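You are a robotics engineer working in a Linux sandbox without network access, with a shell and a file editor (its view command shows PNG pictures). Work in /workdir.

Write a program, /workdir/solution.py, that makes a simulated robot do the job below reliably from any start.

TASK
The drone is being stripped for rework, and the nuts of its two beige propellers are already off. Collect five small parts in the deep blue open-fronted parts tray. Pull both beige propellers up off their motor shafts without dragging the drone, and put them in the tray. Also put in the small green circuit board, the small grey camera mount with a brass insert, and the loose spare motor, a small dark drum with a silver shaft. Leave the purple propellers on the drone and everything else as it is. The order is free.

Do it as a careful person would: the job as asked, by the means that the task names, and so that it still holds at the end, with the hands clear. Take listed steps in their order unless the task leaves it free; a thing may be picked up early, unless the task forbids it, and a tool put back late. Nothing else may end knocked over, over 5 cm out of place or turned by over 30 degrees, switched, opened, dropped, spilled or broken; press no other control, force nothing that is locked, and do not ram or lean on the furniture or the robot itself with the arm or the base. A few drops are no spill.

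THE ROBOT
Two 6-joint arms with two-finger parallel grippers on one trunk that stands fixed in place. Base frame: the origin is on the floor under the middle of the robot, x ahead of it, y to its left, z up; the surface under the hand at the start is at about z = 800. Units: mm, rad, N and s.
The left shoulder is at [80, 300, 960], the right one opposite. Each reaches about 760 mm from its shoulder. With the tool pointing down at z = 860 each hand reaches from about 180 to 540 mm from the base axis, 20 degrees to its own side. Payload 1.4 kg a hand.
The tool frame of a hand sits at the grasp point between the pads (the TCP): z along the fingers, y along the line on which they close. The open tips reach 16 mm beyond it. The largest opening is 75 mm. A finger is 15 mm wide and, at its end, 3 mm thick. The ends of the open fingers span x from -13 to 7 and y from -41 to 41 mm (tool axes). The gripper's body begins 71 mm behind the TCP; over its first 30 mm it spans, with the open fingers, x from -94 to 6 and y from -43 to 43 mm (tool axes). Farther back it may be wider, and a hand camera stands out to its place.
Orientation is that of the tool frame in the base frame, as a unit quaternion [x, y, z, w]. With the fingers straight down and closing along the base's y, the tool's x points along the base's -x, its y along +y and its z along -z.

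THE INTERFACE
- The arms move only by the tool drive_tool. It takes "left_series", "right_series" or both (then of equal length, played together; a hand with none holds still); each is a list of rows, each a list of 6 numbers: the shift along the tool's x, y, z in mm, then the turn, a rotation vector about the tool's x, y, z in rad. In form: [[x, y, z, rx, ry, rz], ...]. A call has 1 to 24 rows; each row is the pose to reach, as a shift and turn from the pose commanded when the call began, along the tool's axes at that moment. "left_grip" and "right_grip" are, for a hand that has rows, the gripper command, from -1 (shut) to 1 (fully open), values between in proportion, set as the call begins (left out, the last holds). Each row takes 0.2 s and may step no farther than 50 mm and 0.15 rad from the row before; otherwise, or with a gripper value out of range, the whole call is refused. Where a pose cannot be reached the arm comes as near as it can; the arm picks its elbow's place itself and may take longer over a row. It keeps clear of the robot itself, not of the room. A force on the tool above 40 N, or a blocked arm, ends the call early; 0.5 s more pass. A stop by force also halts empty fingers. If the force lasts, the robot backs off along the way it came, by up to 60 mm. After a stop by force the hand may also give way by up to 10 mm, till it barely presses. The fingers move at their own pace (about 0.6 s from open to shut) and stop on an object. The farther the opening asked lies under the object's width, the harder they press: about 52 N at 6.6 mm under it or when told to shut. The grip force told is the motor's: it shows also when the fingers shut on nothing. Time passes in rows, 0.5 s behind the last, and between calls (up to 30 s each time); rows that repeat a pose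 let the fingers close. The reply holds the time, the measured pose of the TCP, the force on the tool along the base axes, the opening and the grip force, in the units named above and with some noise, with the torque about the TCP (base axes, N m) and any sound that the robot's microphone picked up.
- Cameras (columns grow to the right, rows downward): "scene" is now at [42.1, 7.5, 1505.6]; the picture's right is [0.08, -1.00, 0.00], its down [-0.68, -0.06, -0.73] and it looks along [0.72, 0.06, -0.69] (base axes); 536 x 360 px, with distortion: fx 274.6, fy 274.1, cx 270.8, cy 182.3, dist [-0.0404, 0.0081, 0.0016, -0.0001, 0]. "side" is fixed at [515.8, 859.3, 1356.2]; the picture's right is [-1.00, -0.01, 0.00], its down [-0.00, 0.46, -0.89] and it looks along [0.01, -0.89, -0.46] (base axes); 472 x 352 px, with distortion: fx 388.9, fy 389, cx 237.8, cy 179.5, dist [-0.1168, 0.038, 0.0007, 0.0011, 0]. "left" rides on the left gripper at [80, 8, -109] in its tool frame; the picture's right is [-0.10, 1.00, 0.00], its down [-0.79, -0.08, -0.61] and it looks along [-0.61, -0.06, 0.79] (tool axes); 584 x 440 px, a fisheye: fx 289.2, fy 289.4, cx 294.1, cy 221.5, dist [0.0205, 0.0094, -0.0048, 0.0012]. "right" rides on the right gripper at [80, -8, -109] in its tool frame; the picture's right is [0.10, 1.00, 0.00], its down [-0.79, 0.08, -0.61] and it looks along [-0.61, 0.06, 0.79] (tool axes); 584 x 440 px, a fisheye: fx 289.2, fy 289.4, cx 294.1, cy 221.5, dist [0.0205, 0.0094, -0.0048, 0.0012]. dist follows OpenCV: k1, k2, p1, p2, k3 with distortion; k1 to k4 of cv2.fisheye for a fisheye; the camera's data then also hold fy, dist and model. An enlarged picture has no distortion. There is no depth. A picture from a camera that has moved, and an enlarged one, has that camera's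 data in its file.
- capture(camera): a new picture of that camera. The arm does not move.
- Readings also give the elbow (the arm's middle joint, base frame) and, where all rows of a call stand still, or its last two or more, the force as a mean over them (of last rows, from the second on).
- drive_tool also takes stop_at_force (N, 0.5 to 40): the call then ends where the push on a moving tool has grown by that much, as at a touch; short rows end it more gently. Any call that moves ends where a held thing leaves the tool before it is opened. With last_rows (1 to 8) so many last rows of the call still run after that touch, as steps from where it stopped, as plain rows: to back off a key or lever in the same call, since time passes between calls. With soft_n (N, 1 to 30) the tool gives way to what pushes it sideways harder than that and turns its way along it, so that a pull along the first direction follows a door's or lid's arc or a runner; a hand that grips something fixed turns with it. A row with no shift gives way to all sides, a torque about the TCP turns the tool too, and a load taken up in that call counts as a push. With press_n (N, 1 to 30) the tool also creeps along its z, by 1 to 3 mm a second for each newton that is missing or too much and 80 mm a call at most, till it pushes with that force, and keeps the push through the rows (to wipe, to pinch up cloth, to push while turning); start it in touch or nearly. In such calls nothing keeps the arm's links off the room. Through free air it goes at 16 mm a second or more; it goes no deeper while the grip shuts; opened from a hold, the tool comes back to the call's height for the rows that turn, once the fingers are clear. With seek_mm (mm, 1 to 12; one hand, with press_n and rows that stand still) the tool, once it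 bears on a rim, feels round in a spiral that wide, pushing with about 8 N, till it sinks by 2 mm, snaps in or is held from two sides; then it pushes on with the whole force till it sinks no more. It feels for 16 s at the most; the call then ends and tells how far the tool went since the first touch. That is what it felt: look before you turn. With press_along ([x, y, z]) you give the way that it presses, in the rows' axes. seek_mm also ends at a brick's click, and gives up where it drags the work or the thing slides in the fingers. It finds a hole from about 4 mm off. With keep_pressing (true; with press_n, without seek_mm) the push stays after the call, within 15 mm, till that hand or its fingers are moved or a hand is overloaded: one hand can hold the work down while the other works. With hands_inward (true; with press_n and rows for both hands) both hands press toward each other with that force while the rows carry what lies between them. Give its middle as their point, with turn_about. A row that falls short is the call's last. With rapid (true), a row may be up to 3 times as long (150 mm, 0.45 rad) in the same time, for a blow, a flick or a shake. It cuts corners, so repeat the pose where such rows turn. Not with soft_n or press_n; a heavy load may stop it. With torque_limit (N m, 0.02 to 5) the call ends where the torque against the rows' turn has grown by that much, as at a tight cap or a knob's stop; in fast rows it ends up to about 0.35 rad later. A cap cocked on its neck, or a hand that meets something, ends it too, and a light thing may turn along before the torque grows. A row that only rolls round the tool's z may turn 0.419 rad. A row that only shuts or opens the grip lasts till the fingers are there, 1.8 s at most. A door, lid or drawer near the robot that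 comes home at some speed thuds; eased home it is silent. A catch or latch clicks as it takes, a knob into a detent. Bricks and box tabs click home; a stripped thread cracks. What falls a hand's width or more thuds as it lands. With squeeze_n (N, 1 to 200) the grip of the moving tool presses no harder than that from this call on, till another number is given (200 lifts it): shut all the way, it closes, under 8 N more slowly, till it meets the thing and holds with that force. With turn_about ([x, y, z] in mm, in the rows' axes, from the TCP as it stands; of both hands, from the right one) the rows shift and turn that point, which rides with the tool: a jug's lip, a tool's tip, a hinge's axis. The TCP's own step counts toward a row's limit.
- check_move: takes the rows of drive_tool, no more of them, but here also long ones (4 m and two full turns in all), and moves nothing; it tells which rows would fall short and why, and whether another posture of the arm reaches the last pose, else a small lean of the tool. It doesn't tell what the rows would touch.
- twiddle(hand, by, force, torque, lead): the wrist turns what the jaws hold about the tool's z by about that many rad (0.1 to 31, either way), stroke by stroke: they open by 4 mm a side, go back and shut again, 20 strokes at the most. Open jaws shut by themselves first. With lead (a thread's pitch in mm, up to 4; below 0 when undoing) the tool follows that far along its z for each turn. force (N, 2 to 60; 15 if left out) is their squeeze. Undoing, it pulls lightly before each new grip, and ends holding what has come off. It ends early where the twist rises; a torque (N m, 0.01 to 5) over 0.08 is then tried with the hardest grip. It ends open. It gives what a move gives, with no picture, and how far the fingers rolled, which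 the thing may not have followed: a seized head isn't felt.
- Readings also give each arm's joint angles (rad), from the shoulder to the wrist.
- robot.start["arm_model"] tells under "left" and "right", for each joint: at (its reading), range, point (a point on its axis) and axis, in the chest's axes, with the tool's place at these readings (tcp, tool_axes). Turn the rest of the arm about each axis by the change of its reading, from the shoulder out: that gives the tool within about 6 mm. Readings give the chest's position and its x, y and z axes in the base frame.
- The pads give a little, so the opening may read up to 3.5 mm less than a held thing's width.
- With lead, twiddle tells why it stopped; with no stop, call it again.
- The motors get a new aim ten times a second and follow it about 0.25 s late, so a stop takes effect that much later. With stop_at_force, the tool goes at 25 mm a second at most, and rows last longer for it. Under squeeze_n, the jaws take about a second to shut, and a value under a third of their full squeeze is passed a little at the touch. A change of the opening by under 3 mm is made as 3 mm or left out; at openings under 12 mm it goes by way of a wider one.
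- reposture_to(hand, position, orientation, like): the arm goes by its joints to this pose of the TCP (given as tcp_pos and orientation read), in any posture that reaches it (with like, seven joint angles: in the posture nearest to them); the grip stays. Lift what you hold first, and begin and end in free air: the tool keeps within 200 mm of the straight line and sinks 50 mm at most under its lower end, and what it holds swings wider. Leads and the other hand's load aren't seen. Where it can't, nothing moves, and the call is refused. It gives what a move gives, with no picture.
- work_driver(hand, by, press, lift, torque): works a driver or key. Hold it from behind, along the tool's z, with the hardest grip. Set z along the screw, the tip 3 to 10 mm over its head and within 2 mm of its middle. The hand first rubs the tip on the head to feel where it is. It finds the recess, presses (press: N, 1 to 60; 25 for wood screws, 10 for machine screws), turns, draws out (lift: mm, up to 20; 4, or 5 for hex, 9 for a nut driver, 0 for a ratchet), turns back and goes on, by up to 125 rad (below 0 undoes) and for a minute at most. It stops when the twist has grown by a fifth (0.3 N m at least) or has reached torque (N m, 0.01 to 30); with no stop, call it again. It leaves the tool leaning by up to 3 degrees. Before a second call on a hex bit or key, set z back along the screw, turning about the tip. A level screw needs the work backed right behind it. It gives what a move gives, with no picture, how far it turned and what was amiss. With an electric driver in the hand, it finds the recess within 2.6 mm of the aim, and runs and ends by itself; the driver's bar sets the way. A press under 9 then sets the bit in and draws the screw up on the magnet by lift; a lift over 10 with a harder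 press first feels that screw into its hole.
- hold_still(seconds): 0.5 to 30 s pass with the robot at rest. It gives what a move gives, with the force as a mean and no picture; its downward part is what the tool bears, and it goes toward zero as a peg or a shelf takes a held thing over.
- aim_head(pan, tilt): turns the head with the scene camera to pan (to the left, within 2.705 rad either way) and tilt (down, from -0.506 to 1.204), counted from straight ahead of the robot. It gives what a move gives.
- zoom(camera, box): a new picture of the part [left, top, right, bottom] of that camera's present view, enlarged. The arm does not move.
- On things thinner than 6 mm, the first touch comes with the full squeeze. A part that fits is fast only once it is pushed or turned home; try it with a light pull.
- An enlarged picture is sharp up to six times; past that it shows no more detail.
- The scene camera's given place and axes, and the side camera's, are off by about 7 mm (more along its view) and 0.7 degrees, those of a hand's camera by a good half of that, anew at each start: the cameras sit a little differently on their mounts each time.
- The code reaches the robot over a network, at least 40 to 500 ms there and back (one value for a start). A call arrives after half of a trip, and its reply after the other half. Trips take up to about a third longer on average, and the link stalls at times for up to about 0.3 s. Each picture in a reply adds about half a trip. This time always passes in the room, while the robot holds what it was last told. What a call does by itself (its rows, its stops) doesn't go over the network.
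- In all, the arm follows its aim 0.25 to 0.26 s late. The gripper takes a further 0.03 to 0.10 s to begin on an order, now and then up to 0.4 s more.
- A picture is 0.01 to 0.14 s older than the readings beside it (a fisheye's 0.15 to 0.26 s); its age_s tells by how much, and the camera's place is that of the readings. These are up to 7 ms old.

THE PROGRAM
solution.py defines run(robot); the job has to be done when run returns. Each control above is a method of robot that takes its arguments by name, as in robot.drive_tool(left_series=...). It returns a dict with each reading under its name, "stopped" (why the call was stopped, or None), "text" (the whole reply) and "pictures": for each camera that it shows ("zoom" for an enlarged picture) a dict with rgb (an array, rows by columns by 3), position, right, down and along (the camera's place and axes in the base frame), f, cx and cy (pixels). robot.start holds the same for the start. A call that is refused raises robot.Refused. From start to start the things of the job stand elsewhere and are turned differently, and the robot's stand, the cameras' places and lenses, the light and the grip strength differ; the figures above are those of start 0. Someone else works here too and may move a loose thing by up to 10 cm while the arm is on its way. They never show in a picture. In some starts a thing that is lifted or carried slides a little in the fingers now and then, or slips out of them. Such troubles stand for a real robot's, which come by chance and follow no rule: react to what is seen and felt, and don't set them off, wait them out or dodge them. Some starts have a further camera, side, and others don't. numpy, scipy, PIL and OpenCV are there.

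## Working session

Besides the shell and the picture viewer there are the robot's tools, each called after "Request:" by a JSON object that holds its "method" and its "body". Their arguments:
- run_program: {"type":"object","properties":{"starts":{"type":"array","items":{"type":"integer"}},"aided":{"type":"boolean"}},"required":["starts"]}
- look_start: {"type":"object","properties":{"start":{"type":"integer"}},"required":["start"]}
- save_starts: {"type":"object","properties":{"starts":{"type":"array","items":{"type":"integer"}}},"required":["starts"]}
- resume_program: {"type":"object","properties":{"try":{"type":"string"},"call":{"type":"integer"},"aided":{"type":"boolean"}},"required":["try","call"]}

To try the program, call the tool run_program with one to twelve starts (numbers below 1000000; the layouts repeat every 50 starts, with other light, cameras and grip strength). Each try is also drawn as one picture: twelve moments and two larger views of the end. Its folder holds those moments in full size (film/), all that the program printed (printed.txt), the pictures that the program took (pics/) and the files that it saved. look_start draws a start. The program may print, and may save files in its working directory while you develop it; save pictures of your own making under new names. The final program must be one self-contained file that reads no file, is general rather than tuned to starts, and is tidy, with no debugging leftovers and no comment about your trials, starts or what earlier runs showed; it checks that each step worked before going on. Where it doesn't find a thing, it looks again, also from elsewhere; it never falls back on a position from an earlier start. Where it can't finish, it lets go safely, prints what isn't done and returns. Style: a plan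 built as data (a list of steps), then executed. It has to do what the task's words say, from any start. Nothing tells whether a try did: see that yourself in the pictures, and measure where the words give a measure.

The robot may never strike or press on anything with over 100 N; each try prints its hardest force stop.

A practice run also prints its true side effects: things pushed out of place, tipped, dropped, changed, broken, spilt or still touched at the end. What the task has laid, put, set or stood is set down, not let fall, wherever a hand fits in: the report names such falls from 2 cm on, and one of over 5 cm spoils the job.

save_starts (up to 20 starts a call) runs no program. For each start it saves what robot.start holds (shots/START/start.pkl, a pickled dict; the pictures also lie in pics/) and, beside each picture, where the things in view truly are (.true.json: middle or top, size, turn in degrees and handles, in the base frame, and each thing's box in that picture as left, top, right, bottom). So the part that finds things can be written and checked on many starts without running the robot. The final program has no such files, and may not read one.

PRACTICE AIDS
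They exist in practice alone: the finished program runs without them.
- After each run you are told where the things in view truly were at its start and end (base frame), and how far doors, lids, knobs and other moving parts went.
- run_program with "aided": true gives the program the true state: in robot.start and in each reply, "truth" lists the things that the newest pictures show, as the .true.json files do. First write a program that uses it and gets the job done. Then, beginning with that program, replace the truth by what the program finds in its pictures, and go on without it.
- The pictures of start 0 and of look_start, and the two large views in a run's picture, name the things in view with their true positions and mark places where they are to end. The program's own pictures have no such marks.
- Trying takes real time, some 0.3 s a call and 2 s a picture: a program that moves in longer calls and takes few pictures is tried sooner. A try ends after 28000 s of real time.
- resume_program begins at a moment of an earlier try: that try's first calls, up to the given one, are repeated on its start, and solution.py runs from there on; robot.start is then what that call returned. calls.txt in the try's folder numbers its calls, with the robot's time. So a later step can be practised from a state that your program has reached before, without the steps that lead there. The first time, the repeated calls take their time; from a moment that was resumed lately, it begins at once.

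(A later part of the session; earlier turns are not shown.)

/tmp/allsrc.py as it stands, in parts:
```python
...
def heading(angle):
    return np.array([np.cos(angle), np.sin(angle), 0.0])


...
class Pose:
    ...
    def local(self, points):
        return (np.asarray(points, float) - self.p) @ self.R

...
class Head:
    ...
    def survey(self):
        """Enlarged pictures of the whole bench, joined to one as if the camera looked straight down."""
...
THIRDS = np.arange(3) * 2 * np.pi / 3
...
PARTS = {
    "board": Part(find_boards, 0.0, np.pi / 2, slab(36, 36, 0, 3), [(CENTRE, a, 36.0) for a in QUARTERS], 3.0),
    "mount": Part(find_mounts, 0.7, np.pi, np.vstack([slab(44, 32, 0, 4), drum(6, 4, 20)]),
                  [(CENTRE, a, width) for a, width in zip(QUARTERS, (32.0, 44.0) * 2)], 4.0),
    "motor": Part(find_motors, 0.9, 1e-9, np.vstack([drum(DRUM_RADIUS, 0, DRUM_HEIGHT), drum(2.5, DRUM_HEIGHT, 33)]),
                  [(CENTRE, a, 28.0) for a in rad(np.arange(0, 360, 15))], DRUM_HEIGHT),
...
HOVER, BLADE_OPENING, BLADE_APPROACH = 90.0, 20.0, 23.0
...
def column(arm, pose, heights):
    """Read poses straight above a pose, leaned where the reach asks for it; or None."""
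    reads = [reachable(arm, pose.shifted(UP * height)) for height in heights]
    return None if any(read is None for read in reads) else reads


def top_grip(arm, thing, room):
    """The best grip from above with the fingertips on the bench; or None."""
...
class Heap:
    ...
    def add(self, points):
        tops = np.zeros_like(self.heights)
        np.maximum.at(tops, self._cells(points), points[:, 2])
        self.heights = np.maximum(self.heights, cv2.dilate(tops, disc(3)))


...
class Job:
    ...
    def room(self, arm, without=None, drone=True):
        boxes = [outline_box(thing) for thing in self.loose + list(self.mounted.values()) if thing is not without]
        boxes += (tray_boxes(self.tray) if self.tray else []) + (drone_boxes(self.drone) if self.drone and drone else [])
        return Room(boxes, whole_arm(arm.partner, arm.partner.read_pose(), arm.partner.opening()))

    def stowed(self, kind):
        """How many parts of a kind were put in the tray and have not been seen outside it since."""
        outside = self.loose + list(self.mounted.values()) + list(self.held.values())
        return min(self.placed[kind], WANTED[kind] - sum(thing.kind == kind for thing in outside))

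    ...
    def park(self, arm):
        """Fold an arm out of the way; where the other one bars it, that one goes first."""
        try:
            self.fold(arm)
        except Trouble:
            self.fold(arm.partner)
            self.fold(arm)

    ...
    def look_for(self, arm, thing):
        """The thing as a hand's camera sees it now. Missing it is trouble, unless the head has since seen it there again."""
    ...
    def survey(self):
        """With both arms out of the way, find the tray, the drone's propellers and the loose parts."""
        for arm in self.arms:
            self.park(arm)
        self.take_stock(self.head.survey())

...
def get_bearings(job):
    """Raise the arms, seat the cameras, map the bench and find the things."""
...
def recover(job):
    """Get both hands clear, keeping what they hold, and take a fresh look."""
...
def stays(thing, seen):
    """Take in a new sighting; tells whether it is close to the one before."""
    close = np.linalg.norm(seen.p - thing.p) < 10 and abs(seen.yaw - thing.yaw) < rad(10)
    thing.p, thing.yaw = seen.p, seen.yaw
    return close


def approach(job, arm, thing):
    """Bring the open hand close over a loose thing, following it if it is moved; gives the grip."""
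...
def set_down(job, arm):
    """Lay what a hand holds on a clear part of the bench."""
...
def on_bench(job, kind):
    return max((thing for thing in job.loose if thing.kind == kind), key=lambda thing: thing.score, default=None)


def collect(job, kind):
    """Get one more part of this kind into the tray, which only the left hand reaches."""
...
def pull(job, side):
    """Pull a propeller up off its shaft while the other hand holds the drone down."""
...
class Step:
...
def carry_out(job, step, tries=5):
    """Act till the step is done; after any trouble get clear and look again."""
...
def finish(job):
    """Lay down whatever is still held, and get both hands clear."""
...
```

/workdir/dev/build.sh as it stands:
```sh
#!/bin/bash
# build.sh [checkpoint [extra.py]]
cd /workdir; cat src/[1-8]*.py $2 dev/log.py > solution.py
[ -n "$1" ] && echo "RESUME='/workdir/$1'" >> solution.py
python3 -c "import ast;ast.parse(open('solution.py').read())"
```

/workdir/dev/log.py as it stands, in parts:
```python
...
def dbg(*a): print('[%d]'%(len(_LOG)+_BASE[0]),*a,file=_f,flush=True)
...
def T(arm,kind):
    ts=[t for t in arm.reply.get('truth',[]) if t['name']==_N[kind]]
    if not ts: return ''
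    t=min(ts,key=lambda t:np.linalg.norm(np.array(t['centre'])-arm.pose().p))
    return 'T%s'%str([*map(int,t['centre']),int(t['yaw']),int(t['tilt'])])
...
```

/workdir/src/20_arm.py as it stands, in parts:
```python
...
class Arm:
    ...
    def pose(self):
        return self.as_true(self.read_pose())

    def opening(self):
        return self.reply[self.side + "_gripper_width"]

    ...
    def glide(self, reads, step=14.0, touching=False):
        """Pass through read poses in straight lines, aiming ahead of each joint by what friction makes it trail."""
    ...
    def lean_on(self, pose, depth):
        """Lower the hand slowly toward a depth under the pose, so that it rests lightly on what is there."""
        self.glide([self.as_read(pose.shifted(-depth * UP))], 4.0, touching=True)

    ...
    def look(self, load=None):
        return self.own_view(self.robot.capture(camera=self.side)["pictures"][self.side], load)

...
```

```bash
cd /workdir; cat src/70_skills.py src/80_plan.py; cat dev/log.py
```

```text
# ---------------------------------------------------------------- handling parts

def stays(thing, seen):
    """Take in a new sighting; tells whether it is close to the one before."""
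    close = np.linalg.norm(seen.p - thing.p) < 10 and abs(seen.yaw - thing.yaw) < rad(10)
    thing.p, thing.yaw = seen.p, seen.yaw
    return close


def approach(job, arm, thing):
    """Bring the open hand close over a loose thing, following it if it is moved; gives the grip."""
    for _ in range(4):
        grip = top_grip(arm, thing, job.room(arm, thing))
        if not grip:
            raise Trouble(f"the {arm.side} hand has no way to the {thing.kind}")
        hold = thing.pose.inverse() @ grip.pose
        dbg("grip", thing.kind, arm.side, "lean", round(np.degrees(np.arccos(-grip.pose.R[2, 2]))), grip.width, grip.opening, round(grip.score))  # dev
        job.travel(arm, reachable(arm, grip.pose.shifted(HOVER * UP)), grip.opening)
        if stays(thing, job.look_for(arm, thing)):
            pose = thing.pose @ hold
            arm.glide(column(arm, pose, [65, 42]))
            if stays(thing, job.look_for(arm, thing)):
                return replace(grip, pose=thing.pose @ hold)
            arm.glide(column(arm, pose, [HOVER]))
    raise Trouble(f"the {thing.kind} does not stay put")


def pick(job, arm, thing):
    """Take a loose thing off the bench from above."""
    part, grip = PARTS[thing.kind], approach(job, arm, thing)
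    pose = grip.pose
    for _ in range(3):
        arm.glide(column(arm, pose, [26, 14]), 8.0)
        arm.lean_on(pose, 7)
        miss = pose.local(arm.pose().p)
        dbg("down", miss, T(arm, thing.kind))  # dev
        if np.hypot(miss[0], miss[1] / 2) < part.aim_tolerance:
            break
    else:
        raise Trouble(f"the fingers do not come down round the {thing.kind}")
    width = arm.grip(0, part.squeeze, 8)
    dbg("shut", width, pose.local(arm.pose().p), T(arm, thing.kind))  # dev
    if abs(width - grip.width) > part.width_tolerance:
        arm.grip(grip.opening)
        raise Trouble(f"the fingers missed the {thing.kind}")
    job.loose = [other for other in job.loose if other is not thing]
    job.held[arm.side] = Held(thing.kind, load_of(thing, pose), pose.R.T @ UP, width)
    job.slipped.pop(thing.kind, None)
    arm.glide(column(arm, pose, [25, 55, HOVER]))
    dbg("up", arm.opening(), T(arm, thing.kind))  # dev
    job.check_held(arm)


def put_in_tray(job, arm):
    held = job.held[arm.side]
    opening, above = held.width + 14, TRAY_HEIGHT + 30
    tall = held.kind in ("motor", "mount")
    place = tray_place(arm, held.load, held.level, opening, job.tray, job.heap, job.room(arm),
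                       lambda middle: tall * 0.06 * np.hypot(middle[:, 0] - 40, 1.5 * middle[:, 1]))
    if not place:
        raise Trouble("no room for the hand in the tray")
    job.travel(arm, reachable(arm, (job.tray.pose @ place).shifted(above * UP)))
    tray = follow_tray(job.look(arm), job.tray)
    dbg("tray", tray and (tray.p - job.tray.p, np.degrees(tray.yaw - job.tray.yaw).round(1), round(tray.score, 3)), place.p)  # dev
    if (job.tray_moved() or not tray) and job.tray_doubts < 2:
        job.tray_doubts += 1
        raise Trouble("the tray does not seem to be where it was")
    job.tray_doubts = 0
    pose = (tray or job.tray).pose @ place
    for heights in ([above], [120, 85, 50], [25, 10]):
        arm.glide(column(arm, pose, heights))
    arm.lean_on(pose, 3)
    dbg("placed", pose.twist_to(arm.pose()) * [1, 1, 1, 57, 57, 57], arm.opening(), T(arm, held.kind))  # dev
    job.check_held(arm)
    arm.grip(opening)
    del job.held[arm.side]
    job.heap.add(place.carry(held.load[:, :3]))
    job.placed[held.kind] += 1
    arm.glide(column(arm, pose, [25, 50, 85, 120, above]))
    dbg("out", T(arm, held.kind))  # dev


def clear_spots(job, arm):
    """Bare places on the bench where the left hand can take a part from above, the best first."""
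    spots = level_grid(*WORK_AREA, BENCH, 20.0).reshape(-1, 3)
    reach = np.linalg.norm((spots - job.left.root)[:, :2], axis=1)
    ahead = job.drone.pose.local(spots)[:, 0]
    fit = (ahead > -300) & (ahead < -165) & (reach > 280) & (reach < 600) & (np.linalg.norm((spots - arm.root)[:, :2], axis=1) < 680)
    spots, reach = spots[fit], reach[fit]
    things = Room([outline_box(thing) for thing in job.loose] + [box(job.tray, (-118, 118), (-75, 75), BENCH + TRAY_HEIGHT)])
    gaps = things.gaps(as_balls(spots))
    score = np.minimum(gaps, 140) - np.maximum(reach - 480, 0) - 0.2 * abs(ahead[fit] + 230)
    return [spots[i] for i in np.argsort(-score) if gaps[i] > 80][:40]


def set_down(job, arm):
    """Lay what a hand holds on a clear part of the bench."""
    held = job.held[arm.side]
    job.park(arm.partner)
    pose = bench_place(arm, held, clear_spots(job, arm), job.room(arm))
    if not pose:
        raise Trouble(f"no room on the bench for the {held.kind}")
    dbg("set down at", pose.p, "pitch", np.degrees(np.arcsin(-pose.R[2, 2])).round(), "tilt", np.degrees(np.arccos(min(1, (pose.R @ held.level)[2]))).round())  # dev
    job.travel(arm, arm.as_read(pose.shifted(60 * UP)))
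    job.look(arm)
    arm.glide(column(arm, pose, [35]))
    arm.glide(column(arm, pose, [18, 8]))
    arm.lean_on(pose, 0)
    dbg("laid", pose.twist_to(arm.pose()) * [1, 1, 1, 57, 57, 57], arm.opening(), T(arm, held.kind))  # dev
    arm.grip(held.width + 12)
    del job.held[arm.side]
    back = pose.shifted(-32 * pose.R[:, 2])
    arm.glide([arm.as_read(back)], 6.0, touching=True)
    dbg("back", T(arm, held.kind))  # dev
    arm.glide(column(arm, back, [50]))


def on_bench(job, kind):
    return max((thing for thing in job.loose if thing.kind == kind), key=lambda thing: thing.score, default=None)


def collect(job, kind):
    """Get one more part of this kind into the tray, which only the left hand reaches."""
    left = job.left
    for side, held in list(job.held.items()):
        if side == "right" or held.by_blade or held.kind != kind:
            set_down(job, getattr(job, side))
            job.survey()
    if "left" not in job.held:
        if kind == "propeller" and job.stowed(kind) + len(job.mounted) >= WANTED[kind]:
            raise Trouble("no propeller is off the drone")
        if not on_bench(job, kind):
            search(job, kind)
        thing = on_bench(job, kind)
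        if not thing and kind in job.slipped and job.in_tray(job.slipped.pop(kind), 40):
            job.placed[kind] += 1
            return
        if not thing:
            raise Trouble(f"the {kind} is not to be seen")
        arm = left if top_grip(left, thing, job.room(left, thing)) else job.right
        job.park(arm.partner)
        pick(job, arm, thing)
    if "left" in job.held:
        put_in_tray(job, left)


# ---------------------------------------------------------------- pulling a propeller

def drone_poses(job):
    """For each hand, its pose on its propeller's blade or on its bare motor. The left one has less room, so it chooses first."""
    poses, drone = {}, Room(drone_boxes(job.drone))
    for arm in job.arms:
        propeller = job.mounted.get(arm.side)
        room = job.room(arm, propeller, drone=False)
        if poses:
            room.balls = np.vstack([whole_arm(job.left, read, BLADE_OPENING) for read in column(job.left, poses[job.left], [0, 60]) or []]
                                   + [room.balls])
        poses[arm] = (blade_grip(arm, propeller, room, drone) if propeller else
                      press_pose(arm, np.r_[job.seat(arm.side)[:2], BELL_LEVEL], room, drone))
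        if not poses[arm]:
            raise Trouble(f"the {arm.side} hand has no way to the drone")
    return poses


@contextlib.contextmanager
def blade_taken(job, arm, pose):
    """Grip the mounted propeller on this arm's side by a blade; afterwards let go, unless it has come off."""
    propeller = job.mounted[arm.side]  # dev
    dbg("blade", arm.side, pose.p - propeller.p, "pitch", np.degrees(np.arcsin(-pose.R[2, 2])).round(), "x", pose.R[:, 0], "gap", round(job.room(arm, propeller, False).clearance(arm, arm.as_read(pose), 20)))  # dev
    back = pose.shifted(-BLADE_APPROACH * pose.R[:, 2])
    job.travel(arm, reachable(arm, back.shifted(80 * UP)), BLADE_OPENING)
    job.look(arm)
    arm.glide(column(arm, back, [45, 20]))
    job.look(arm)
    arm.settle(back)
    pops = arm.pops
    try:
        arm.glide([arm.as_read(pose)], 4.0, touching=True)
        dbg("at", pose.twist_to(arm.pose()) * [1, 1, 1, 57, 57, 57], T(arm, "propeller"), T(arm, "drone"))  # dev
        width = arm.grip(0, 60, 7) if np.linalg.norm(arm.pose().p - pose.p) < 7 else 0
        dbg("shut", width, pose.twist_to(arm.pose()) * [1, 1, 1, 57, 57, 57], T(arm, "propeller"), T(arm, "drone"))  # dev
        if not EMPTY < width < 5:
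            raise Trouble(f"the {arm.side} fingers missed the blade")
        yield lambda: arm.pops > pops or arm.side in job.loosened
    finally:
        if arm.pops > pops:
            job.loosened.add(arm.side)
        if arm.side not in job.held:
            arm.glide([arm.read_pose().shifted(min(0, pose.p[2] - arm.pose().p[2]) * UP)], 4.0, touching=True)
            dbg("eased", pose.twist_to(arm.pose()) * [1, 1, 1, 57, 57, 57], T(arm, "propeller"), T(arm, "drone"))  # dev
            arm.grip(BLADE_OPENING)
            clear = back.shifted(-6 * pose.R[:, 2])
            arm.glide([arm.as_read(back), arm.as_read(clear.shifted(6 * UP))], 5.0, touching=True)
            arm.glide(column(arm, clear, [35, 80]))
            dbg("released", T(arm, "propeller"), T(arm, "drone"))  # dev


@contextlib.contextmanager
def blade_held(job, arm, pose):
    """Hold the drone down by a blade of the propeller on this arm's side."""
    with blade_taken(job, arm, pose):
        arm.push_by(-16 * UP)
        yield


@contextlib.contextmanager
def motor_pressed(job, arm, pose):
    """Hold the drone down with shut fingertips on the bare motor on this arm's side."""
    job.travel(arm, reachable(arm, pose.shifted(80 * UP)), 0)
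    job.look(arm)
    arm.glide(column(arm, pose, [55, 35]))
    job.look(arm)
    arm.glide(column(arm, pose, [22]))
    try:
        arm.lean_on(pose, 3)
        height = arm.pose().p[2] - pose.p[2]
        arm.lean_on(pose, 13 - height)
        dbg("pressed", round(height, 1), pose.twist_to(arm.pose()) * [1, 1, 1, 57, 57, 57], pose.R[:, 0], pose.R[:, 2])  # dev
        if arm.pose().p[2] - pose.p[2] < -10:
            raise Trouble(f"the {arm.side} fingers missed the bare motor")
        yield
    finally:
        arm.glide([arm.read_pose().shifted(8 * UP)], 4.0, touching=True)
        arm.glide(column(arm, pose, [35, 80]))
        dbg("released", T(arm, "drone"))  # dev


def work_off(job, arm, is_loose):
    """Lift the gripped propeller clear of its shaft, rocking it while it is tight."""
    start = arm.pose()
    rock = rad(1.0) * unit(np.cross(start.R[:, 2], -UP))
    for count in range(24):
        rise = arm.pose().p[2] - start.p[2]
        if arm.opening() < EMPTY:
            raise Trouble("the blade slipped from the fingers")
        if rise > 28:
            return
        if not is_loose() and (count > 14 or rise > 12 and arm.side not in job.resisted):
            break
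        step = 0.3 * arm.pose().twist_to(start)
        step[2] = 4.0
        if not is_loose():
            step[3:] = rock * (count < 10)
        arm.drive(arm.commanded.line_to(reachable(arm, arm.as_true(arm.commanded.nudged(step))) or arm.commanded, 2.5))
        dbg("lift", start.twist_to(arm.pose()) * [1, 1, 1, 57, 57, 57], arm.opening(), T(arm, "propeller"), T(arm, "drone"))  # dev
    job.resisted.add(arm.side)
    raise Trouble(f"the {arm.side} propeller does not come off")


def pull(job, side):
    """Pull a propeller up off its shaft while the other hand holds the drone down."""
    arm, other = getattr(job, side), getattr(job, side).partner
    for busy in list(job.held):
        set_down(job, getattr(job, busy))
    job.survey()
    if side not in job.mounted:
        raise Trouble(f"the {side} propeller is not to be seen")
    poses = drone_poses(job)
    pose = poses[arm]
    with (blade_held if other.side in job.mounted else motor_pressed)(job, other, poses[other]):
        dbg("holding", other.reply[other.side + "_force"], T(other, "drone"))  # dev
        with blade_taken(job, arm, pose) as is_loose:
            work_off(job, arm, is_loose)
            job.loosened.add(side)
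            job.held[side] = Held("propeller", load_of(job.mounted.pop(side), pose), pose.R.T @ UP, arm.opening(), True)
            arm.glide(column(arm, pose, [60]))
    job.check_held(arm)


# ---------------------------------------------------------------- the plan

PATIENCE = 1500.0


@dataclass
class Step:
    name: str
    act: object
    done: object
    vital: bool = False


def make_plan(job):
    def stow(name, kind, count=1):
        return Step(f"put {name} in the tray", lambda: collect(job, kind), lambda: job.stowed(kind) >= count)

    def take_off(side):
        return Step(f"pull the {side} beige propeller off", lambda: pull(job, side),
                    lambda: side in job.loosened and side not in job.mounted)

    return [
        Step("find the tray and the drone", lambda: get_bearings(job), lambda: job.map is not None, vital=True),
        stow("the spare motor", "motor"),
        stow("the camera mount", "mount"),
        stow("the circuit board", "board"),
        take_off("right"),
        stow("the first propeller", "propeller", 1),
        take_off("left"),
        stow("the second propeller", "propeller", 2),
    ]


def carry_out(job, step, tries=5):
    """Act till the step is done; after any trouble get clear and look again."""
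    for _ in range(tries):
        if step.done() or job.left.reply["clock"] > PATIENCE:
            break
        dbg("STEP", step.name, job.left.reply["clock"])  # dev
        checkpoint(job)  # dev
        try:
            step.act()
        except Trouble as trouble:
            print(f"{step.name}: {trouble}")
            dbg("TROUBLE", trouble)  # dev
            with contextlib.suppress(Trouble):
                recover(job)
    return step.done()


def finish(job):
    """Lay down whatever is still held, and get both hands clear."""
    for arm in job.arms:
        with contextlib.suppress(Trouble):
            if arm.side in job.held:
                set_down(job, arm)
        with contextlib.suppress(Trouble):
            job.rise(arm)
            job.park(arm)


def run(robot):
    job = Job(robot)
    job = resumed(job)  # dev
    plan = make_plan(job)
    for _ in range(3):
        for step in plan:
            if not carry_out(job, step) and step.vital:
                break
        with contextlib.suppress(Trouble):
            recover(job)
        if all(step.done() for step in plan):
            break
    finish(job)
    undone = [step.name for step in plan if not step.done()]
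    print("Not done: " + "; ".join(undone) if undone else "All five parts are in the tray.")


# ---- development only
import pickle,time,traceback
np.set_printoptions(precision=1,suppress=True,linewidth=190)
_f=open("out.txt","w")
def dbg(*a): print('[%d]'%(len(_LOG)+_BASE[0]),*a,file=_f,flush=True)
_LOG=[];LIMIT=[1000,55];_T0=time.time()
class Logged:
    def __init__(s,r): s._r=r;s.start=r.start;s.Refused=r.Refused
    def __getattr__(s,name):
        def f(**kw):
            if len(_LOG)>LIMIT[0] or time.time()-_T0>LIMIT[1]*60: raise SystemExit('dev limit')
            o=getattr(s._r,name)(**kw);_LOG.append((name,kw,o))
            if o.get('stopped'): dbg('STOPPED',o['stopped'])
            for l in o.get('text','').split('\n'):
                if not any(l.startswith(x) for x in('clock','left_','right_','chest','head pan','taken','left joints allow','right joints allow')) and 'times; it has' not in l: dbg('TEXT',l)
            return o
        return f
_run=run
def run(robot):
    try: _run(Logged(robot))
    except SystemExit: dbg('DEV LIMIT')
    except Exception: dbg(traceback.format_exc());raise
    finally: pickle.dump((robot.start,_LOG),open('log.pkl','wb'))
_N={'board':'circuit board','mount':'printed camera mount','motor':'spare motor','propeller':'propeller','drone':'racing drone'}
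def T(arm,kind):
    ts=[t for t in arm.reply.get('truth',[]) if t['name']==_N[kind]]
    if not ts: return ''
    t=min(ts,key=lambda t:np.linalg.norm(np.array(t['centre'])-arm.pose().p))
    return 'T%s'%str([*map(int,t['centre']),int(t['yaw']),int(t['tilt'])])
_OWN={'Job','Arm','Head','BenchMap','View','Pose','Thing','Held','Heap','Grip'}
def checkpoint(job,name=None):
    class P(pickle.Pickler):
        def persistent_id(s,o):
            if o is getattr(job,'first_views',0): return 'None_'
            if o is job.robot: return 'robot'
            if isinstance(o,type) and o.__name__ in _OWN: return o.__name__
    if job.map:
        with open(name or 'ck_%d.pkl'%(len(_LOG)+_BASE[0]),'wb') as f: P(f,2).dump(job)
_BASE=[0]
RESUME=None
def resumed(job): return restore(job.robot,RESUME) if RESUME else job
def restore(robot,path):
    class U(pickle.Unpickler):
        def persistent_load(s,n): return robot if n=='robot' else None if n=='None_' else globals()[n]
    _BASE[0]=int(path[:-4].split('_')[-1])
    return U(open(path,'rb')).load()
```

```bash
cd /workdir; cat src/30_see.py src/40_room.py
```

```text
# ---------------------------------------------------------------- finding things

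BLADE_LENGTH, BLADE_PITCH, HUB_HEIGHT = 65.0, rad(22), 7.0
MOUNTED_LEVEL, BELL_LEVEL, MOTOR_SPACING = BENCH + 42.0, BENCH + 38.0, 181.0
DRUM_RADIUS, DRUM_HEIGHT = 14.0, 19.0
TRAY_LENGTH, TRAY_WIDTH, TRAY_HEIGHT, TRAY_FRONT, TRAY_FLOOR = 235.0, 146.0, 125.0, 64.0, 4.0
THIRDS = np.arange(3) * 2 * np.pi / 3
RING = np.array([heading(a) for a in rad(np.arange(0, 360, 10))])


@dataclass
class Thing:
    """Something seen. Its x axis runs along its long side, or along a blade; p is on what it rests on."""
    kind: str
    p: np.ndarray
    yaw: float = 0.0
    score: float = 0.0

    @property
    def pose(self):
        return Pose(self.p, turn(self.yaw * UP))


def around(point, radius):
    return (point[0] - radius, point[0] + radius), (point[1] - radius, point[1] + radius)


def peaks(score, least, apart):
    """Local maxima of a score picture, the best first."""
    tops = np.argwhere((score >= cv2.dilate(score, np.ones((apart, apart)))) & (score > least))
    return sorted(map(tuple, tops), key=lambda at: -score[at])


def disc(radius):
    return cv2.getStructuringElement(cv2.MORPH_ELLIPSE, (2 * radius + 1, 2 * radius + 1))


def rectangles(mask, seen, grid, least_area):
    """Middle, heading of the long side, both sides' lengths and the filled share of each blob wholly in sight."""
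    cell = grid[1, 0, 0] - grid[0, 0, 0]
    hidden = cv2.dilate(np.pad(~seen[1:-1, 1:-1], 1, constant_values=True).astype(np.uint8), disc(1)) > 0
    for contour in cv2.findContours(mask.astype(np.uint8), cv2.RETR_EXTERNAL, cv2.CHAIN_APPROX_NONE)[0]:
        columns, rows = contour[:, 0].T
        area = cv2.contourArea(contour) * cell ** 2
        if area > least_area and not hidden[rows, columns].any():
            middle, sides, angle = cv2.minAreaRect(grid[rows, columns, :2].astype(np.float32))
            yield (np.r_[middle, BENCH], rad(angle + 90 * (sides[0] < sides[1])),
                   np.sort(sides)[::-1] + cell, area / np.prod(sides))


def find_boards(view, area):
    grid = level_grid(*area, BENCH + 1.5, 0.8)
    rgb, seen = view.sample(view.rgb, grid)
    r, g, b = np.moveaxis(blur(rgb, 0.7), -1, 0)
    green = (g > 1.15 * r + 4) & (g > 1.1 * b + 3)
    mask = cv2.morphologyEx((green & seen).astype(np.uint8), cv2.MORPH_CLOSE, disc(6))
    return [Thing("board", middle, yaw, filled - abs(sides - 36).sum() / 20)
            for middle, yaw, sides, filled in rectangles(mask, seen, grid, 700) if abs(sides - 36).max() < 7]


def find_mounts(view, area):
    """Pale grey plates of the mount's size; one that shows a brass insert scores higher."""
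    grid = level_grid(*area, BENCH + 2.5, 0.8)
    rgb, seen = view.sample(view.rgb, grid)
    rgb = blur(rgb, 0.7)
    pale = np.log(rgb.min(-1) + 10)
    brass = (rgb[..., 0] > 1.45 * rgb[..., 2] + 12) & (rgb[..., 1] > 1.15 * rgb[..., 2] + 6)
    grey = seen & ((rgb.min(-1) > 0.72 * rgb.max(-1)) | brass)
    found = []
    for level in np.log([140, 110, 85, 65, 50]):
        mask = cv2.morphologyEx((grey & ((pale > level) | brass)).astype(np.uint8), cv2.MORPH_OPEN, disc(3))
        for middle, yaw, sides, filled in rectangles(cv2.morphologyEx(mask, cv2.MORPH_CLOSE, disc(3)), seen, grid, 900):
            if abs(sides - [45, 33]).max() < 6 and filled > 0.78:
                i, j = np.round((middle - grid[0, 0])[:2] / 0.8).astype(int)
                insert = brass[max(i - 28, 0):i + 29, max(j - 28, 0):j + 29].sum()
                found.append(Thing("mount", middle, yaw, filled - abs(sides - [44.5, 32.5]).sum() / 15 + (8 < insert < 200)))
    return distinct(found, 20)


def distinct(things, apart):
    kept = []
    for thing in sorted(things, key=lambda t: -t.score):
        if all(np.linalg.norm(thing.p - other.p) > apart for other in kept):
            kept.append(thing)
    return kept


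def find_motors(view, area, level=BENCH + DRUM_HEIGHT):
    """Upright motors: a round spoked top at that level over a dark drum, with a bright shaft."""
    grid = level_grid(*area, level, 1.0)
    light, red = np.log(view.rgb.mean(-1) + 10), np.log(view.rgb[..., 0] + 10.0)
    flat, seen = view.sample(light, grid)
    inner, outer = (np.pad(disc(r), 18 - r).astype(np.float32) for r in (13, 18))
    rough = cv2.filter2D(flat, -1, inner / inner.sum() - (outer - inner) / (outer - inner).sum())
    rough[cv2.erode(seen.astype(np.uint8), disc(16)) == 0] = 0
    shifts, found = level_grid((-6, 6.1), (-6, 6.1), 0, 0.5).reshape(-1, 1, 3), []
    for at in peaks(rough, 0.2, 15)[:60]:
        rim, outside = (view.sample(light, grid[at] + shifts + radius * RING)[0] for radius in (13.0, 15.3))
        edge = np.clip(rim - outside, -0.3, 0.9).mean(1)
        top = grid[at] + shifts[edge.argmax(), 0]
        facing = RING[RING @ unit((view.pose.p - top) * [1, 1, 0]) > 0.55]
        drum = np.median(view.sample(red, top + DRUM_RADIUS * facing - UP * np.arange(5.0, 13)[:, None, None])[0])
        spokes = view.sample(light, top + RING * np.arange(6.0, 11)[:, None, None])[0]
        colour = view.sample(view.rgb, top + RING * np.arange(6.0, 14)[:, None, None])[0].mean((0, 1))
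        shaft = view.sample(light, top + 1.5 * RING[::6] + UP * np.arange(7.0, 13)[:, None, None])[0].max(1).mean()
        score = min(edge.max() / 0.3, (spokes.mean() - drum) / 0.8, spokes.std() / 0.2, (shaft - drum) / 1.2)
        if score > 0.7 and colour.min() > 0.72 * colour.max():
            found.append(Thing("motor", top - UP * DRUM_HEIGHT, 0.0, score))
    return distinct(found, 20)


def paleness(view):
    return np.log(view.rgb[..., :2].min(-1) + 25.0)


def fit_propeller(view, centre, yaw):
    """Refine a propeller's hub and heading from the middle lines of its blades; or None."""
    pale, across, radii = paleness(view), np.arange(-13, 13.1, 0.5), np.arange(24.0, 57, 2)
    for _ in range(3):
        rows, misses = [], []
        for angle in yaw + THIRDS:
            along, side = heading(angle), heading(angle + np.pi / 2)
            strip, _ = view.sample(pale, centre + radii[:, None, None] * along + across[None, :, None] * side)
            for radius, line in zip(radii, strip):
                top = 18 + line[18:-18].argmax()
                floors = np.percentile(line[:top], 15), np.percentile(line[top:], 15)
                low, high = (np.flatnonzero(line < (line[top] + floor) / 2) for floor in floors)
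                if line[top] - max(floors) > 0.12 and (low < top).any() and (high > top).any():
                    rows.append([side[0], side[1], radius])
                    misses.append((across[low[low < top].max()] + across[high[high > top].min()]) / 2)
        if len(rows) < 25:
            return None
        rows, misses = np.array(rows), np.array(misses)
        fit = least_squares(lambda s: np.r_[rows @ s - misses, 0.2 * s[:2]], np.zeros(3), loss="soft_l1", f_scale=0.5)
        centre, yaw = centre + [fit.x[0], fit.x[1], 0], yaw + fit.x[2]
    return (centre, yaw) if (abs(fit.fun[:-2]) < 1.5).sum() >= 28 else None


def find_propellers(view, area, level=BENCH + HUB_HEIGHT / 2):
    """Beige three-bladed propellers lying flat at that level."""
    cell = 1.5
    grid = level_grid(*area, level, cell)
    pale, _ = view.sample(paleness(view), grid)
    offsets = level_grid((-60, 61), (-60, 61), 0, cell)
    angles = rad(np.arange(0, 360, 5))
    blades = []
    for angle in angles:
        along, across = offsets @ heading(angle), offsets @ heading(angle + np.pi / 2)
        strips = [((along > 22) & (along < 58) & (abs(across - at) < 2.2)).astype(np.float32) for at in (0, -13, 13)]
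        middle, left, right = (cv2.filter2D(pale, -1, strip / strip.sum()) for strip in strips)
        blades.append(middle - np.maximum(left, right))
    scores = np.reshape(blades, (3, -1) + pale.shape).min(0)
    best, found = scores.max(0), []
    for at in peaks(best, 0.15, 21)[:12]:
        fit = fit_propeller(view, grid[at], angles[scores[:, at[0], at[1]].argmax()])
        if fit is not None:
            lines = fit[0] + np.array([heading(fit[1] + a) for a in THIRDS])[:, None] * np.arange(14.0, 40, 2)[:, None]
            r, g, b = np.median(view.sample(view.rgb, lines)[0], axis=1).T
            if ((0.82 * r < g) & (g < 1.3 * r) & (b < 1.25 * g)).all():
                found.append(Thing("propeller", fit[0] - UP * HUB_HEIGHT / 2, fit[1], best[at]))
    return distinct(found, 25)


def tray_faces():
    """The tray's floor and walls; its x axis points to the low front."""
    x, y = TRAY_LENGTH / 2, TRAY_WIDTH / 2
    walls = (((x, y), (-x, y), TRAY_HEIGHT), ((x, -y), (-x, -y), TRAY_HEIGHT), ((-x, y), (-x, -y), TRAY_HEIGHT),
             ((x, y), (x, -y), TRAY_FRONT), ((x, y), (x, y - 11), TRAY_HEIGHT), ((x, -y), (x, 11 - y), TRAY_HEIGHT))
    return np.array([[(x, y, 0), (-x, y, 0), (-x, -y, 0), (x, -y, 0)]] +
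                    [[(*a, 0), (*b, 0), (*b, top), (*a, top)] for a, b, top in walls], float)


def tray_outline(view, tray):
    """1 where the tray shows in a picture without distortion, or with little."""
    drawn = np.zeros((2 * view.height, 2 * view.width), np.uint8)
    for face in view.pixels(tray.pose.carry(tray_faces())):
        cv2.fillConvexPoly(drawn, np.round((np.clip(face, -2e3, 4e3) * 2 + 0.5) * 16).astype(np.int32), 255, shift=4)
    return cv2.resize(drawn, (view.width, view.height), interpolation=cv2.INTER_AREA) / np.float32(255)


def fit_tray(view, blue, counted, start, step, stiffness=0.0):
    """Move a tray about till its outline best covers the blue; the score is the share of counted pixels that agree."""
    def tray_at(x):
        return Thing("tray", np.array([x[0], x[1], BENCH]), x[2] / 100)

    def misfit(x):
        wrong = (abs(tray_outline(view, tray_at(x)) - blue) * counted).sum() / ((blue * counted).sum() + 1)
        return wrong + stiffness * ((x - first) ** 2).sum()

    first = np.r_[start.p[:2], start.yaw * 100]
    fit = minimize(misfit, first, method="Nelder-Mead",
                   options=dict(initial_simplex=np.vstack([first, first + step * np.eye(3)]), xatol=0.2, fatol=1e-3))
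    return replace(tray_at(fit.x), score=1 - fit.fun)


def find_tray(view):
    """The tray, from its deep blue in a picture that shows all of it; or None."""
    view = view.reduced(450)
    blue = cv2.morphologyEx(tray_colour(view.rgb), cv2.MORPH_OPEN, disc(1))
    contours = cv2.findContours(blue.astype(np.uint8), cv2.RETR_EXTERNAL, cv2.CHAIN_APPROX_NONE)[0]
    if not contours:
        return None
    blue = cv2.drawContours(np.zeros_like(blue), [max(contours, key=cv2.contourArea)], -1, 1, cv2.FILLED)
    middle = view.on_level(np.argwhere(blue).mean(0)[::-1], BENCH + TRAY_HEIGHT / 2) - UP * TRAY_HEIGHT / 2
    starts = sorted((Thing("tray", middle, yaw) for yaw in rad(np.arange(0, 180, 15))),
                    key=lambda tray: abs(tray_outline(view, tray) - blue).sum())[:2]
    tray = max((fit_tray(view, blue, 1, replace(start, yaw=start.yaw + half), 10.0) for start in starts for half in (0, np.pi)),
               key=lambda tray: tray.score)
    return tray if tray.score > 0.85 else None


def follow_tray(view, tray):
    """The tray, from the parts of its outline that a hand's camera above it sees; None if it is not about there."""
    grid = level_grid(*around(tray.p, 300), BENCH + TRAY_HEIGHT / 2, 1.5)
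    rgb, seen = view.sample(view.rgb, grid)
    view = top_view(rgb, grid, view.pose.p, seen)
    outline = (tray_outline(view, tray) > 0.5).astype(np.uint8)
    band = (cv2.morphologyEx(outline, cv2.MORPH_GRADIENT, disc(14)) > 0) & view.usable
    tray = fit_tray(view, tray_colour(view.rgb), band, tray, 4.0, 3e-4)
    return tray if tray.score > 0.8 else None


# ---------------------------------------------------------------- keeping clear of things

def spaced(low, high, gap=14.0):
    return np.linspace(low, high, int(np.ceil((high - low) / gap)) + 1)


@functools.lru_cache(maxsize=None)
def hand_shape(opening, sign):
    """Balls (x, y, z, radius) in the tool's frame: the fingers' ends, and the rest of the hand."""
    sections = ((16, -5, 2), (8, -13, 3.5), (0, -20, 5), (-12, -31, 7.5),
                (-28, -45, 14), (-42, -62, 20), (-55, -97, 28), (-71, -97, 32))
    fingers = np.array([(x, side * (opening / 2 + out), z, 0.0) for z, back, thick in sections for side in (-1, 1)
                        for x in spaced(back, 7) for out in (0, thick)])
    body = [(x, y, z, 0) for z in (-75, -95) for x in spaced(-97, 7) for y in spaced(-45, 45) if abs(y) == 45 or x in (-97, 7)]
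    body += [(-85, y, -102, 12) for y in (-10, 10)] + [(-44, 0, z, 30) for z in (-115, -145)]
    body += [(x, 0.1 * sign * x, -122, 9) for x in range(-6, 80, 12)] + [(85, 8 * sign, -117, 19)]
    ends = fingers[:, 2] > -20
    return fingers[ends], np.vstack([fingers[~ends], body])


def as_balls(points):
    return np.c_[points, np.zeros(len(points))]


def carried(pose, balls):
    return np.c_[pose.carry(balls[:, :3]), balls[:, 3]]


def arm_shape(arm, read):
    """Balls round the forearm and the wrist, in the base frame."""
    q = arm.joints(read)
    _, points, axes = arm.links(q)
    crook = points[2] + turn(q[0] * UP) @ turn([0, q[1] + q[2], 0]) @ [-60, 0, 0]
    centres = np.vstack([np.linspace(crook, points[3], 8), points[4], points[4] - 60 * axes[4]])
    return np.c_[centres, np.full(len(centres), 37.0)]


def whole_arm(arm, read, opening):
    """Balls that the other arm keeps clear of."""
    hand = np.vstack(hand_shape(round(opening), arm.sign))
    return np.vstack([carried(arm.as_true(read), hand), arm_shape(arm, read)])[::-2] + [0, 0, 0, 8]


def box(frame, x_range, y_range, top):
    """An upright box, given along a thing's axes."""
    middle = frame.pose.carry([np.mean(x_range), np.mean(y_range), 0])
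    return [middle[0], middle[1], frame.yaw, np.ptp(x_range) / 2, np.ptp(y_range) / 2, top]


def tray_boxes(tray):
    x, y, rim = TRAY_LENGTH / 2, TRAY_WIDTH / 2, BENCH + TRAY_HEIGHT
    sides = [box(tray, along, np.multiply(across, side), rim) for side in (-1, 1)
             for along, across in (((-x, x), (y - 3, y + 2)), ((x - 5, x), (y - 11, y)))]
    return sides + [box(tray, (-x, 20 - x), (-y, y), rim), box(tray, (x - 10, x), (-y, y), BENCH + TRAY_FRONT + 3)]


def drone_boxes(drone):
    """The drone, its mat and the cluttered back of the bench; the origin is midway between the front motors."""
    motors = [box(drone, (-14, 14), (y - 14, y + 14), BENCH + 54) for y in (-MOTOR_SPACING / 2, MOTOR_SPACING / 2)]
    return motors + [box(drone, x, y, BENCH + top) for x, y, top in (
        ((-90, 400), (-900, 900), 12), ((-28, 200), (-115, 115), 26), ((-15, 200), (-20, 20), 60),
        ((10, 200), (-25, 25), 102), ((70, 210), (-160, 160), 58), ((-10, 400), (240, 900), 85),
        ((-90, 400), (440, 900), 50), ((-90, 400), (-900, -320), 85))]


class Room:
    """Upright boxes, and the balls of the other arm, that an arm keeps clear of."""

    def __init__(self, boxes=(), balls=None):
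        self.boxes = np.array([[0, 0, 0, 185, 420, BENCH + 100]] + list(boxes), float)
        self.balls = balls

    def gaps(self, balls):
        x, y, yaw, half_x, half_y, top = self.boxes.T[:, :, None]
        dx, dy = balls[:, 0] - x, balls[:, 1] - y
        out = np.array([abs(dx * np.cos(yaw) + dy * np.sin(yaw)) - half_x,
                        abs(dy * np.cos(yaw) - dx * np.sin(yaw)) - half_y, balls[:, 2] - top])
        gaps = (np.linalg.norm(np.maximum(out, 0), axis=0) + np.minimum(out.max(0), 0)).min(0)
        if self.balls is not None:
            gaps = np.minimum(gaps, (cdist(balls[:, :3], self.balls[:, :3]) - self.balls[:, 3]).min(1))
        return gaps - balls[:, 3]

    def in_sight(self, eye, points):
        lines = points + (eye - points) * np.linspace(0.1, 1, 50)[:, None, None]
        return self.gaps(as_balls(lines.reshape(-1, 3))).min() > 2

    def clearance(self, arm, read, opening, load=None):
        """Room round the whole arm. Only the fingers' ends and the load may touch the bench."""
        pose = arm.as_true(read)
        ends, rest = hand_shape(round(opening), arm.sign)
        low = carried(pose, ends if load is None else np.vstack([ends, load]))
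        high = np.vstack([carried(pose, rest), arm_shape(arm, read)])
        return min(self.gaps(np.vstack([low, high])).min(), (high[:, 2] - high[:, 3]).min() - BENCH)


def reachable(arm, pose, most=rad(30)):
    """The read pose for this pose, leaned outward as little as brings it within reach; or None."""
    axis = np.cross(unit((pose.p - arm.root) * [1, 1, 0]), UP)
    read = arm.as_read(pose)
    for lean in np.arange(0, most + 1e-6, rad(1.5)):
        leaned = read.nudged(np.r_[0, 0, 0, axis * lean])
        if arm.slack(leaned) > 0:
            return leaned
    return None


def free_way(arm, goal, room, opening, load=None):
    """Read poses from here to the goal, arched over whatever is in the way; or None."""
    start, end = np.clip(arm.joints(arm.commanded), JOINT_LOW, JOINT_HIGH), arm.joints(goal)
    ends = hand_shape(round(opening), arm.sign)[0]
    low = ends if load is None else np.vstack([ends, load])

    def clearance(read):
        return min(room.clearance(arm, read, opening, load), arm.as_true(read).carry(low[:, :3])[:, 2].min() - BENCH)

    t = np.linspace(0, 1, 41)
    wanted = np.minimum(30, np.minimum(clearance(arm.commanded) - 4 + 80 * t, clearance(goal) - 4 + 80 * (1 - t)))
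    best, least = None, 15.0
    for arch, wait in itertools.product((0, 0.1, 0.2, 0.32, 0.45, 0.6), (0, 0.2)):
        progress = np.clip((t - wait) / (1 - 2 * wait), 0, 1)
        path = start + (end - start) * progress[:, None]
        path[:, 1] -= arch * np.minimum(1, 5 * np.minimum(t, 1 - t))
        reads = [arm.links(q)[0] for q in path]
        lack = (wanted - list(map(clearance, reads)))[1:].max()
        if lack < least:
            best, least = reads, lack
        if lack <= 0:
            break
    return best and thinned(arm.commanded, best)
```

```bash
cd /workdir; cat dev/ex6.py dev/ex7.py dev/show.sh dev/lib.py dev/views.py dev/replay.py; ls runs | tail -30
```

```text
def park(arm):
    az=0.7 if arm.side=='left' else 0.0
    return arm.links([az,-0.1,1.55,0.6,0,0])[0]
def run(robot):
    A={h:Arm(robot,h) for h in('left','right')};far=Room([[0,0,0,1,1,0]])
    a=A['right'];a.move(a.pose().shifted([0,0,60]))
    def rep(tag):
        q=a.joints(a.commanded);m=a.joints(a.read_pose())
        dbg('%-8s'%tag,'t%.1f'%a.reply['clock'],'cmd',a.commanded.p-G.p,'meas',a.read_pose().p-G.p,'qcmd',(1000*(q-q0))[:4].round().astype(int),'lag',(1000*(m-q))[:5].round().astype(int),'F',a.force())
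    G=Pose(a.root*[1,1,0]+heading(.2)*620+[0,0,930],tool_axes(.2,rad(45)));q0=a.joints(G);dbg(q0)
    a.drive(free_way(a,G,far,75));rep('arrive')
    for k in range(3): a.drive([a.commanded]);rep('same')
    a.reply=robot.hold_still(seconds=3);rep('hold')
    for k in range(8): a.push_by(-2*UP);rep('down2')
    for k in range(10): a.push_by(2*UP);rep('up2')
    a.push_by(-20*UP,1);rep('down20')
    a.push_by(20*UP,1);rep('up20')
    a.push_by(-20*UP,5);rep('down20f')
    for k in range(6): a.push_by(np.array([0,1.5,0]));rep('y1.5')
    for k in range(6): a.push_by(np.array([0,-1.5,0]));rep('y-1.5')
def park(arm):
    return arm.links([0.7,-0.4,1.55,0.5,0.5,0] if arm.side=='left' else [0,-0.4,1.55,0.5,-0.25,0])[0]
def run(robot):
    A={h:Arm(robot,h) for h in('left','right')};far=Room([[0,0,0,1,1,0]])
    for a in A.values():
        a.drive(thinned(a.commanded,[reachable(a,a.commanded.shifted(UP*h),rad(45)) for h in range(10,111,10)]))
        a.drive(free_way(a,park(a),far,75));a.grip(75,rows=2)
        dbg(a.side,a.pose().p,a.calibrate_camera(a.look()),a.camera.p)
    H=Head(robot);v=H.survey();pickle.dump(v.__dict__|{'pose':(v.pose.p,v.pose.R)},open('survey.pkl','wb'))
    a=A['left']
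    for P in([400,50,1000],[450,250,1030]):
        d=np.array(P)-a.root
        a.drive(free_way(a,reachable(a,Pose(np.array(P,float),tool_axes(np.arctan2(d[1],d[0]))),rad(45)),far,75));a.grip(75,rows=2);a.look()
#!/bin/bash
cd /workdir; R=${1:-$(ls -d runs/* | tail -1)}; sed 's/\.0\b//g;s/np.float[0-9]*//g;s/array//g;s/  */ /g;s/\[ /[/g;s/\. / /g;s/\.\]/]/g' $R/out.txt | cut -c1-${W:-190}
import glob,pickle,sys,json,time
_src=''.join(open(f).read() for f in sorted(glob.glob('/workdir/src/[1-8]*.py')))
exec(compile(_src,'allsrc','exec'))
open('/tmp/allsrc.py','w').write(_src)
np.set_printoptions(precision=1,suppress=True,linewidth=190)
def load(run): return pickle.load(open(run+'/log.pkl','rb'))
def save(name,rgb): cv2.imwrite('/workdir/view/'+name,np.clip(rgb,0,255).astype(np.uint8)[...,::-1])
def truths(i):
    th={}
    for f in glob.glob(f'/workdir/shots/{i}/pics/000_*.true.json'):
        for t in json.load(open(f))['things']: th[(t['name'],tuple(t['centre']))]=t
    return [th[k] for k in sorted(th)]
class FakeRobot:
    def __init__(s,i): s.start=pickle.load(open(f'/workdir/shots/{i}/start.pkl','rb'))
def survey_of(run):
    d=pickle.load(open(run+'/survey.pkl','rb'));v=View.__new__(View);v.__dict__=d;v.pose=Pose(*d['pose']);return v
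def montage(ims,cols,name='g.png',scale=1):
    H=max(i.shape[0] for i in ims);W=max(i.shape[1] for i in ims);t=[]
    for i in ims:
        c=np.zeros((H,W,3),np.uint8);c[:i.shape[0],:i.shape[1]]=np.clip(i,0,255) if i.ndim==3 else np.clip(i,0,255)[...,None];t.append(cv2.resize(c,None,fx=scale,fy=scale,interpolation=cv2.INTER_AREA if scale<1 else cv2.INTER_CUBIC))
    while len(t)%cols:t.append(np.zeros_like(t[0]))
    save(name,np.vstack([np.hstack(t[r:r+cols]) for r in range(0,len(t),cols)]))
def scatter(x,y,title='',c=None,W=330,H=260,yr=None,xr=None):
    im=np.full((H,W,3),255,np.uint8);x=np.asarray(x,float);y=np.asarray(y,float)
    xr=xr or (x.min(),x.max());yr=yr or tuple(np.percentile(y,[.5,99.5]))
    X=lambda v:int(25+(v-xr[0])/(xr[1]-xr[0]+1e-12)*(W-35));Y=lambda v:int(H-15-(v-yr[0])/(yr[1]-yr[0]+1e-12)*(H-40))
    cv2.line(im,(X(0),0),(X(0),H),(200,200,200));cv2.line(im,(0,Y(0)),(W,Y(0)),(200,200,200))
    c=np.zeros(len(x)) if c is None else (np.asarray(c)-np.min(c))/(np.ptp(c)+1e-12)
    for a,b,k in zip(x,y,c): cv2.circle(im,(X(a),Y(b)),2,(int(255*k),0,int(255*(1-k))),-1)
    cv2.putText(im,f'{title} y {yr[0]:.3g}..{yr[1]:.3g} x {xr[0]:.2g}..{xr[1]:.2g}',(2,12),0,.38,(0,0,0));return im
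# collect survey views and hand views (with truth) from runs into /tmp/views.pkl
exec(open('/workdir/dev/lib.py').read())
import os
class Replay:
    def __init__(s,log,n): s.log,s.n=log,n
    def __getattr__(s,name):
        def f(**kw):
            nm,_,o=s.log[s.n];assert nm==name,(nm,name);s.n+=1;return o
        return f
def views(run,most=4):
    start,log=load(run);out=[];ns=0
    for n,(nm,kw,o) in enumerate(log):
        if nm=='capture' and kw['camera']=='scene' and n+8<len(log) and all(log[n+k][0]=='zoom' for k in range(1,9)):
            ns+=1
            if ns>most: continue
            h=Head.__new__(Head);h.robot=Replay(log,n);h.twist=np.zeros(6)
            out.append((run,n+1,'survey',h.survey(),o.get('truth')))
    return out
# replay(run): runs that try's own solution.py against its log; returns kept views
def replay(run):
    st,log=load(run);it=iter(log);kept=[]
    class R:
        start=st
        class Refused(Exception): pass
        def __getattr__(s,n):
            def f(**kw):
                name,_,o=next(it);assert name==n,(name,n);return o
            return f
    src=open(run+'/solution.py').read();src=src[:src.index('# ---- development only')]
    g={'dbg':lambda *a:None,'T':lambda *a:'','keep':lambda *a:None,'__name__':'__main__'};exec(compile(src,'sol','exec'),g)
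    def wrapm(cls,name,tag):
        o=getattr(cls,name)
        def f(s,*a):
            v=o(s,*a);w=View.__new__(View);w.__dict__=dict(v.__dict__);w.pose=Pose(v.pose.p,v.pose.R);kept.append((tag,len(log)-it.__length_hint__(),w));return v
        setattr(cls,name,f)
    wrapm(g['Head'],'survey','survey');wrapm(g['Job'],'look','look')
    try: g['run'](R())
    except (StopIteration,AssertionError) as e: print('replay ended',e)
    return kept
011_start12
012_start1
012_start13
012_start16
012_start19
012_start21
012_start25
012_start26
012_start7
013_start0
013_start2
014_start2
015_start2
016_start2
016_start26
017_start2
018_start2
019_start2
020_start2
021_start2
022_start2
023_start2
024_start1
024_start11
024_start12
024_start16
024_start3
024_start4
024_start5
024_start6
```

```bash
cd /workdir; cat > dev/ex8.py <<'EOF'


def trials(job):
    part=PARTS['propeller']
    for radius,spares in ((2,(50,40)),(-3,(62,50)),(0,(62,50))):
        part.grips=[(radius*heading(a),a,13.0) for a in THIRDS];part.spares=spares
        thing=on_bench(job,'propeller')
        if not thing: dbg('NO PROP');return
        arm=job.left if top_grip(job.left,thing,job.room(job.left,thing)) else job.right
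        try:
            job.park(arm.partner)
            dbg('TRIAL',radius,arm.side)
            grip=approach(job,arm,thing);pose=grip.pose
            arm.glide(column(arm,pose,[26,14]),8.0);arm.lean_on(pose,7)
            dbg('down',pose.local(arm.pose().p),T(arm,'propeller'))
            w=arm.grip(0,part.squeeze,8)
            dbg('shut',w,pose.local(arm.pose().p),T(arm,'propeller'))
            arm.glide(column(arm,pose,[25,50]))
            dbg('RESULT',radius,arm.side,'lean',round(np.degrees(np.arccos(-pose.R[2,2]))),'open',grip.opening,'w',w,'up',arm.opening(),T(arm,'propeller'))
            arm.look()
            arm.glide(column(arm,pose,[25,10]));arm.lean_on(pose,3);arm.grip(40)
            arm.glide(column(arm,pose,[30,HOVER]))
            stays(thing,job.look_for(arm,thing))
        except Trouble as t:
            dbg('TROUBLE',t)
            with contextlib.suppress(Trouble): recover(job)
def make_plan(job):
    def stow(name, kind, count=1):
        return Step(f"put {name} in the tray", lambda: collect(job, kind), lambda: job.stowed(kind) >= count)
    def take_off(side):
        return Step(f"pull the {side} beige propeller off", lambda: pull(job, side), lambda: side in job.loosened and side not in job.mounted)
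    did=set()
    def tr(n):
        def act():
            did.add(n)
            for s in list(job.held): set_down(job,getattr(job,s))
            job.survey();trials(job)
        return Step('trials',act,lambda:n in did)
    return [Step("find the tray and the drone", lambda: get_bearings(job), lambda: job.map is not None, vital=True),
        take_off("right"),tr(1),stow("the first propeller", "propeller", 1),take_off("left"),tr(2),stow("the second propeller", "propeller", 2)]
def run(robot):
    job=Job(robot)
    for step in make_plan(job): carry_out(job,step,3)
    finish(job)
EOF
sed -i 's/^_LOG=\[\];LIMIT=\[1000,55\]/_LOG=[];LIMIT=[900,45]/' dev/log.py; dev/build.sh "" dev/ex8.py
```

```text
(no output)
```

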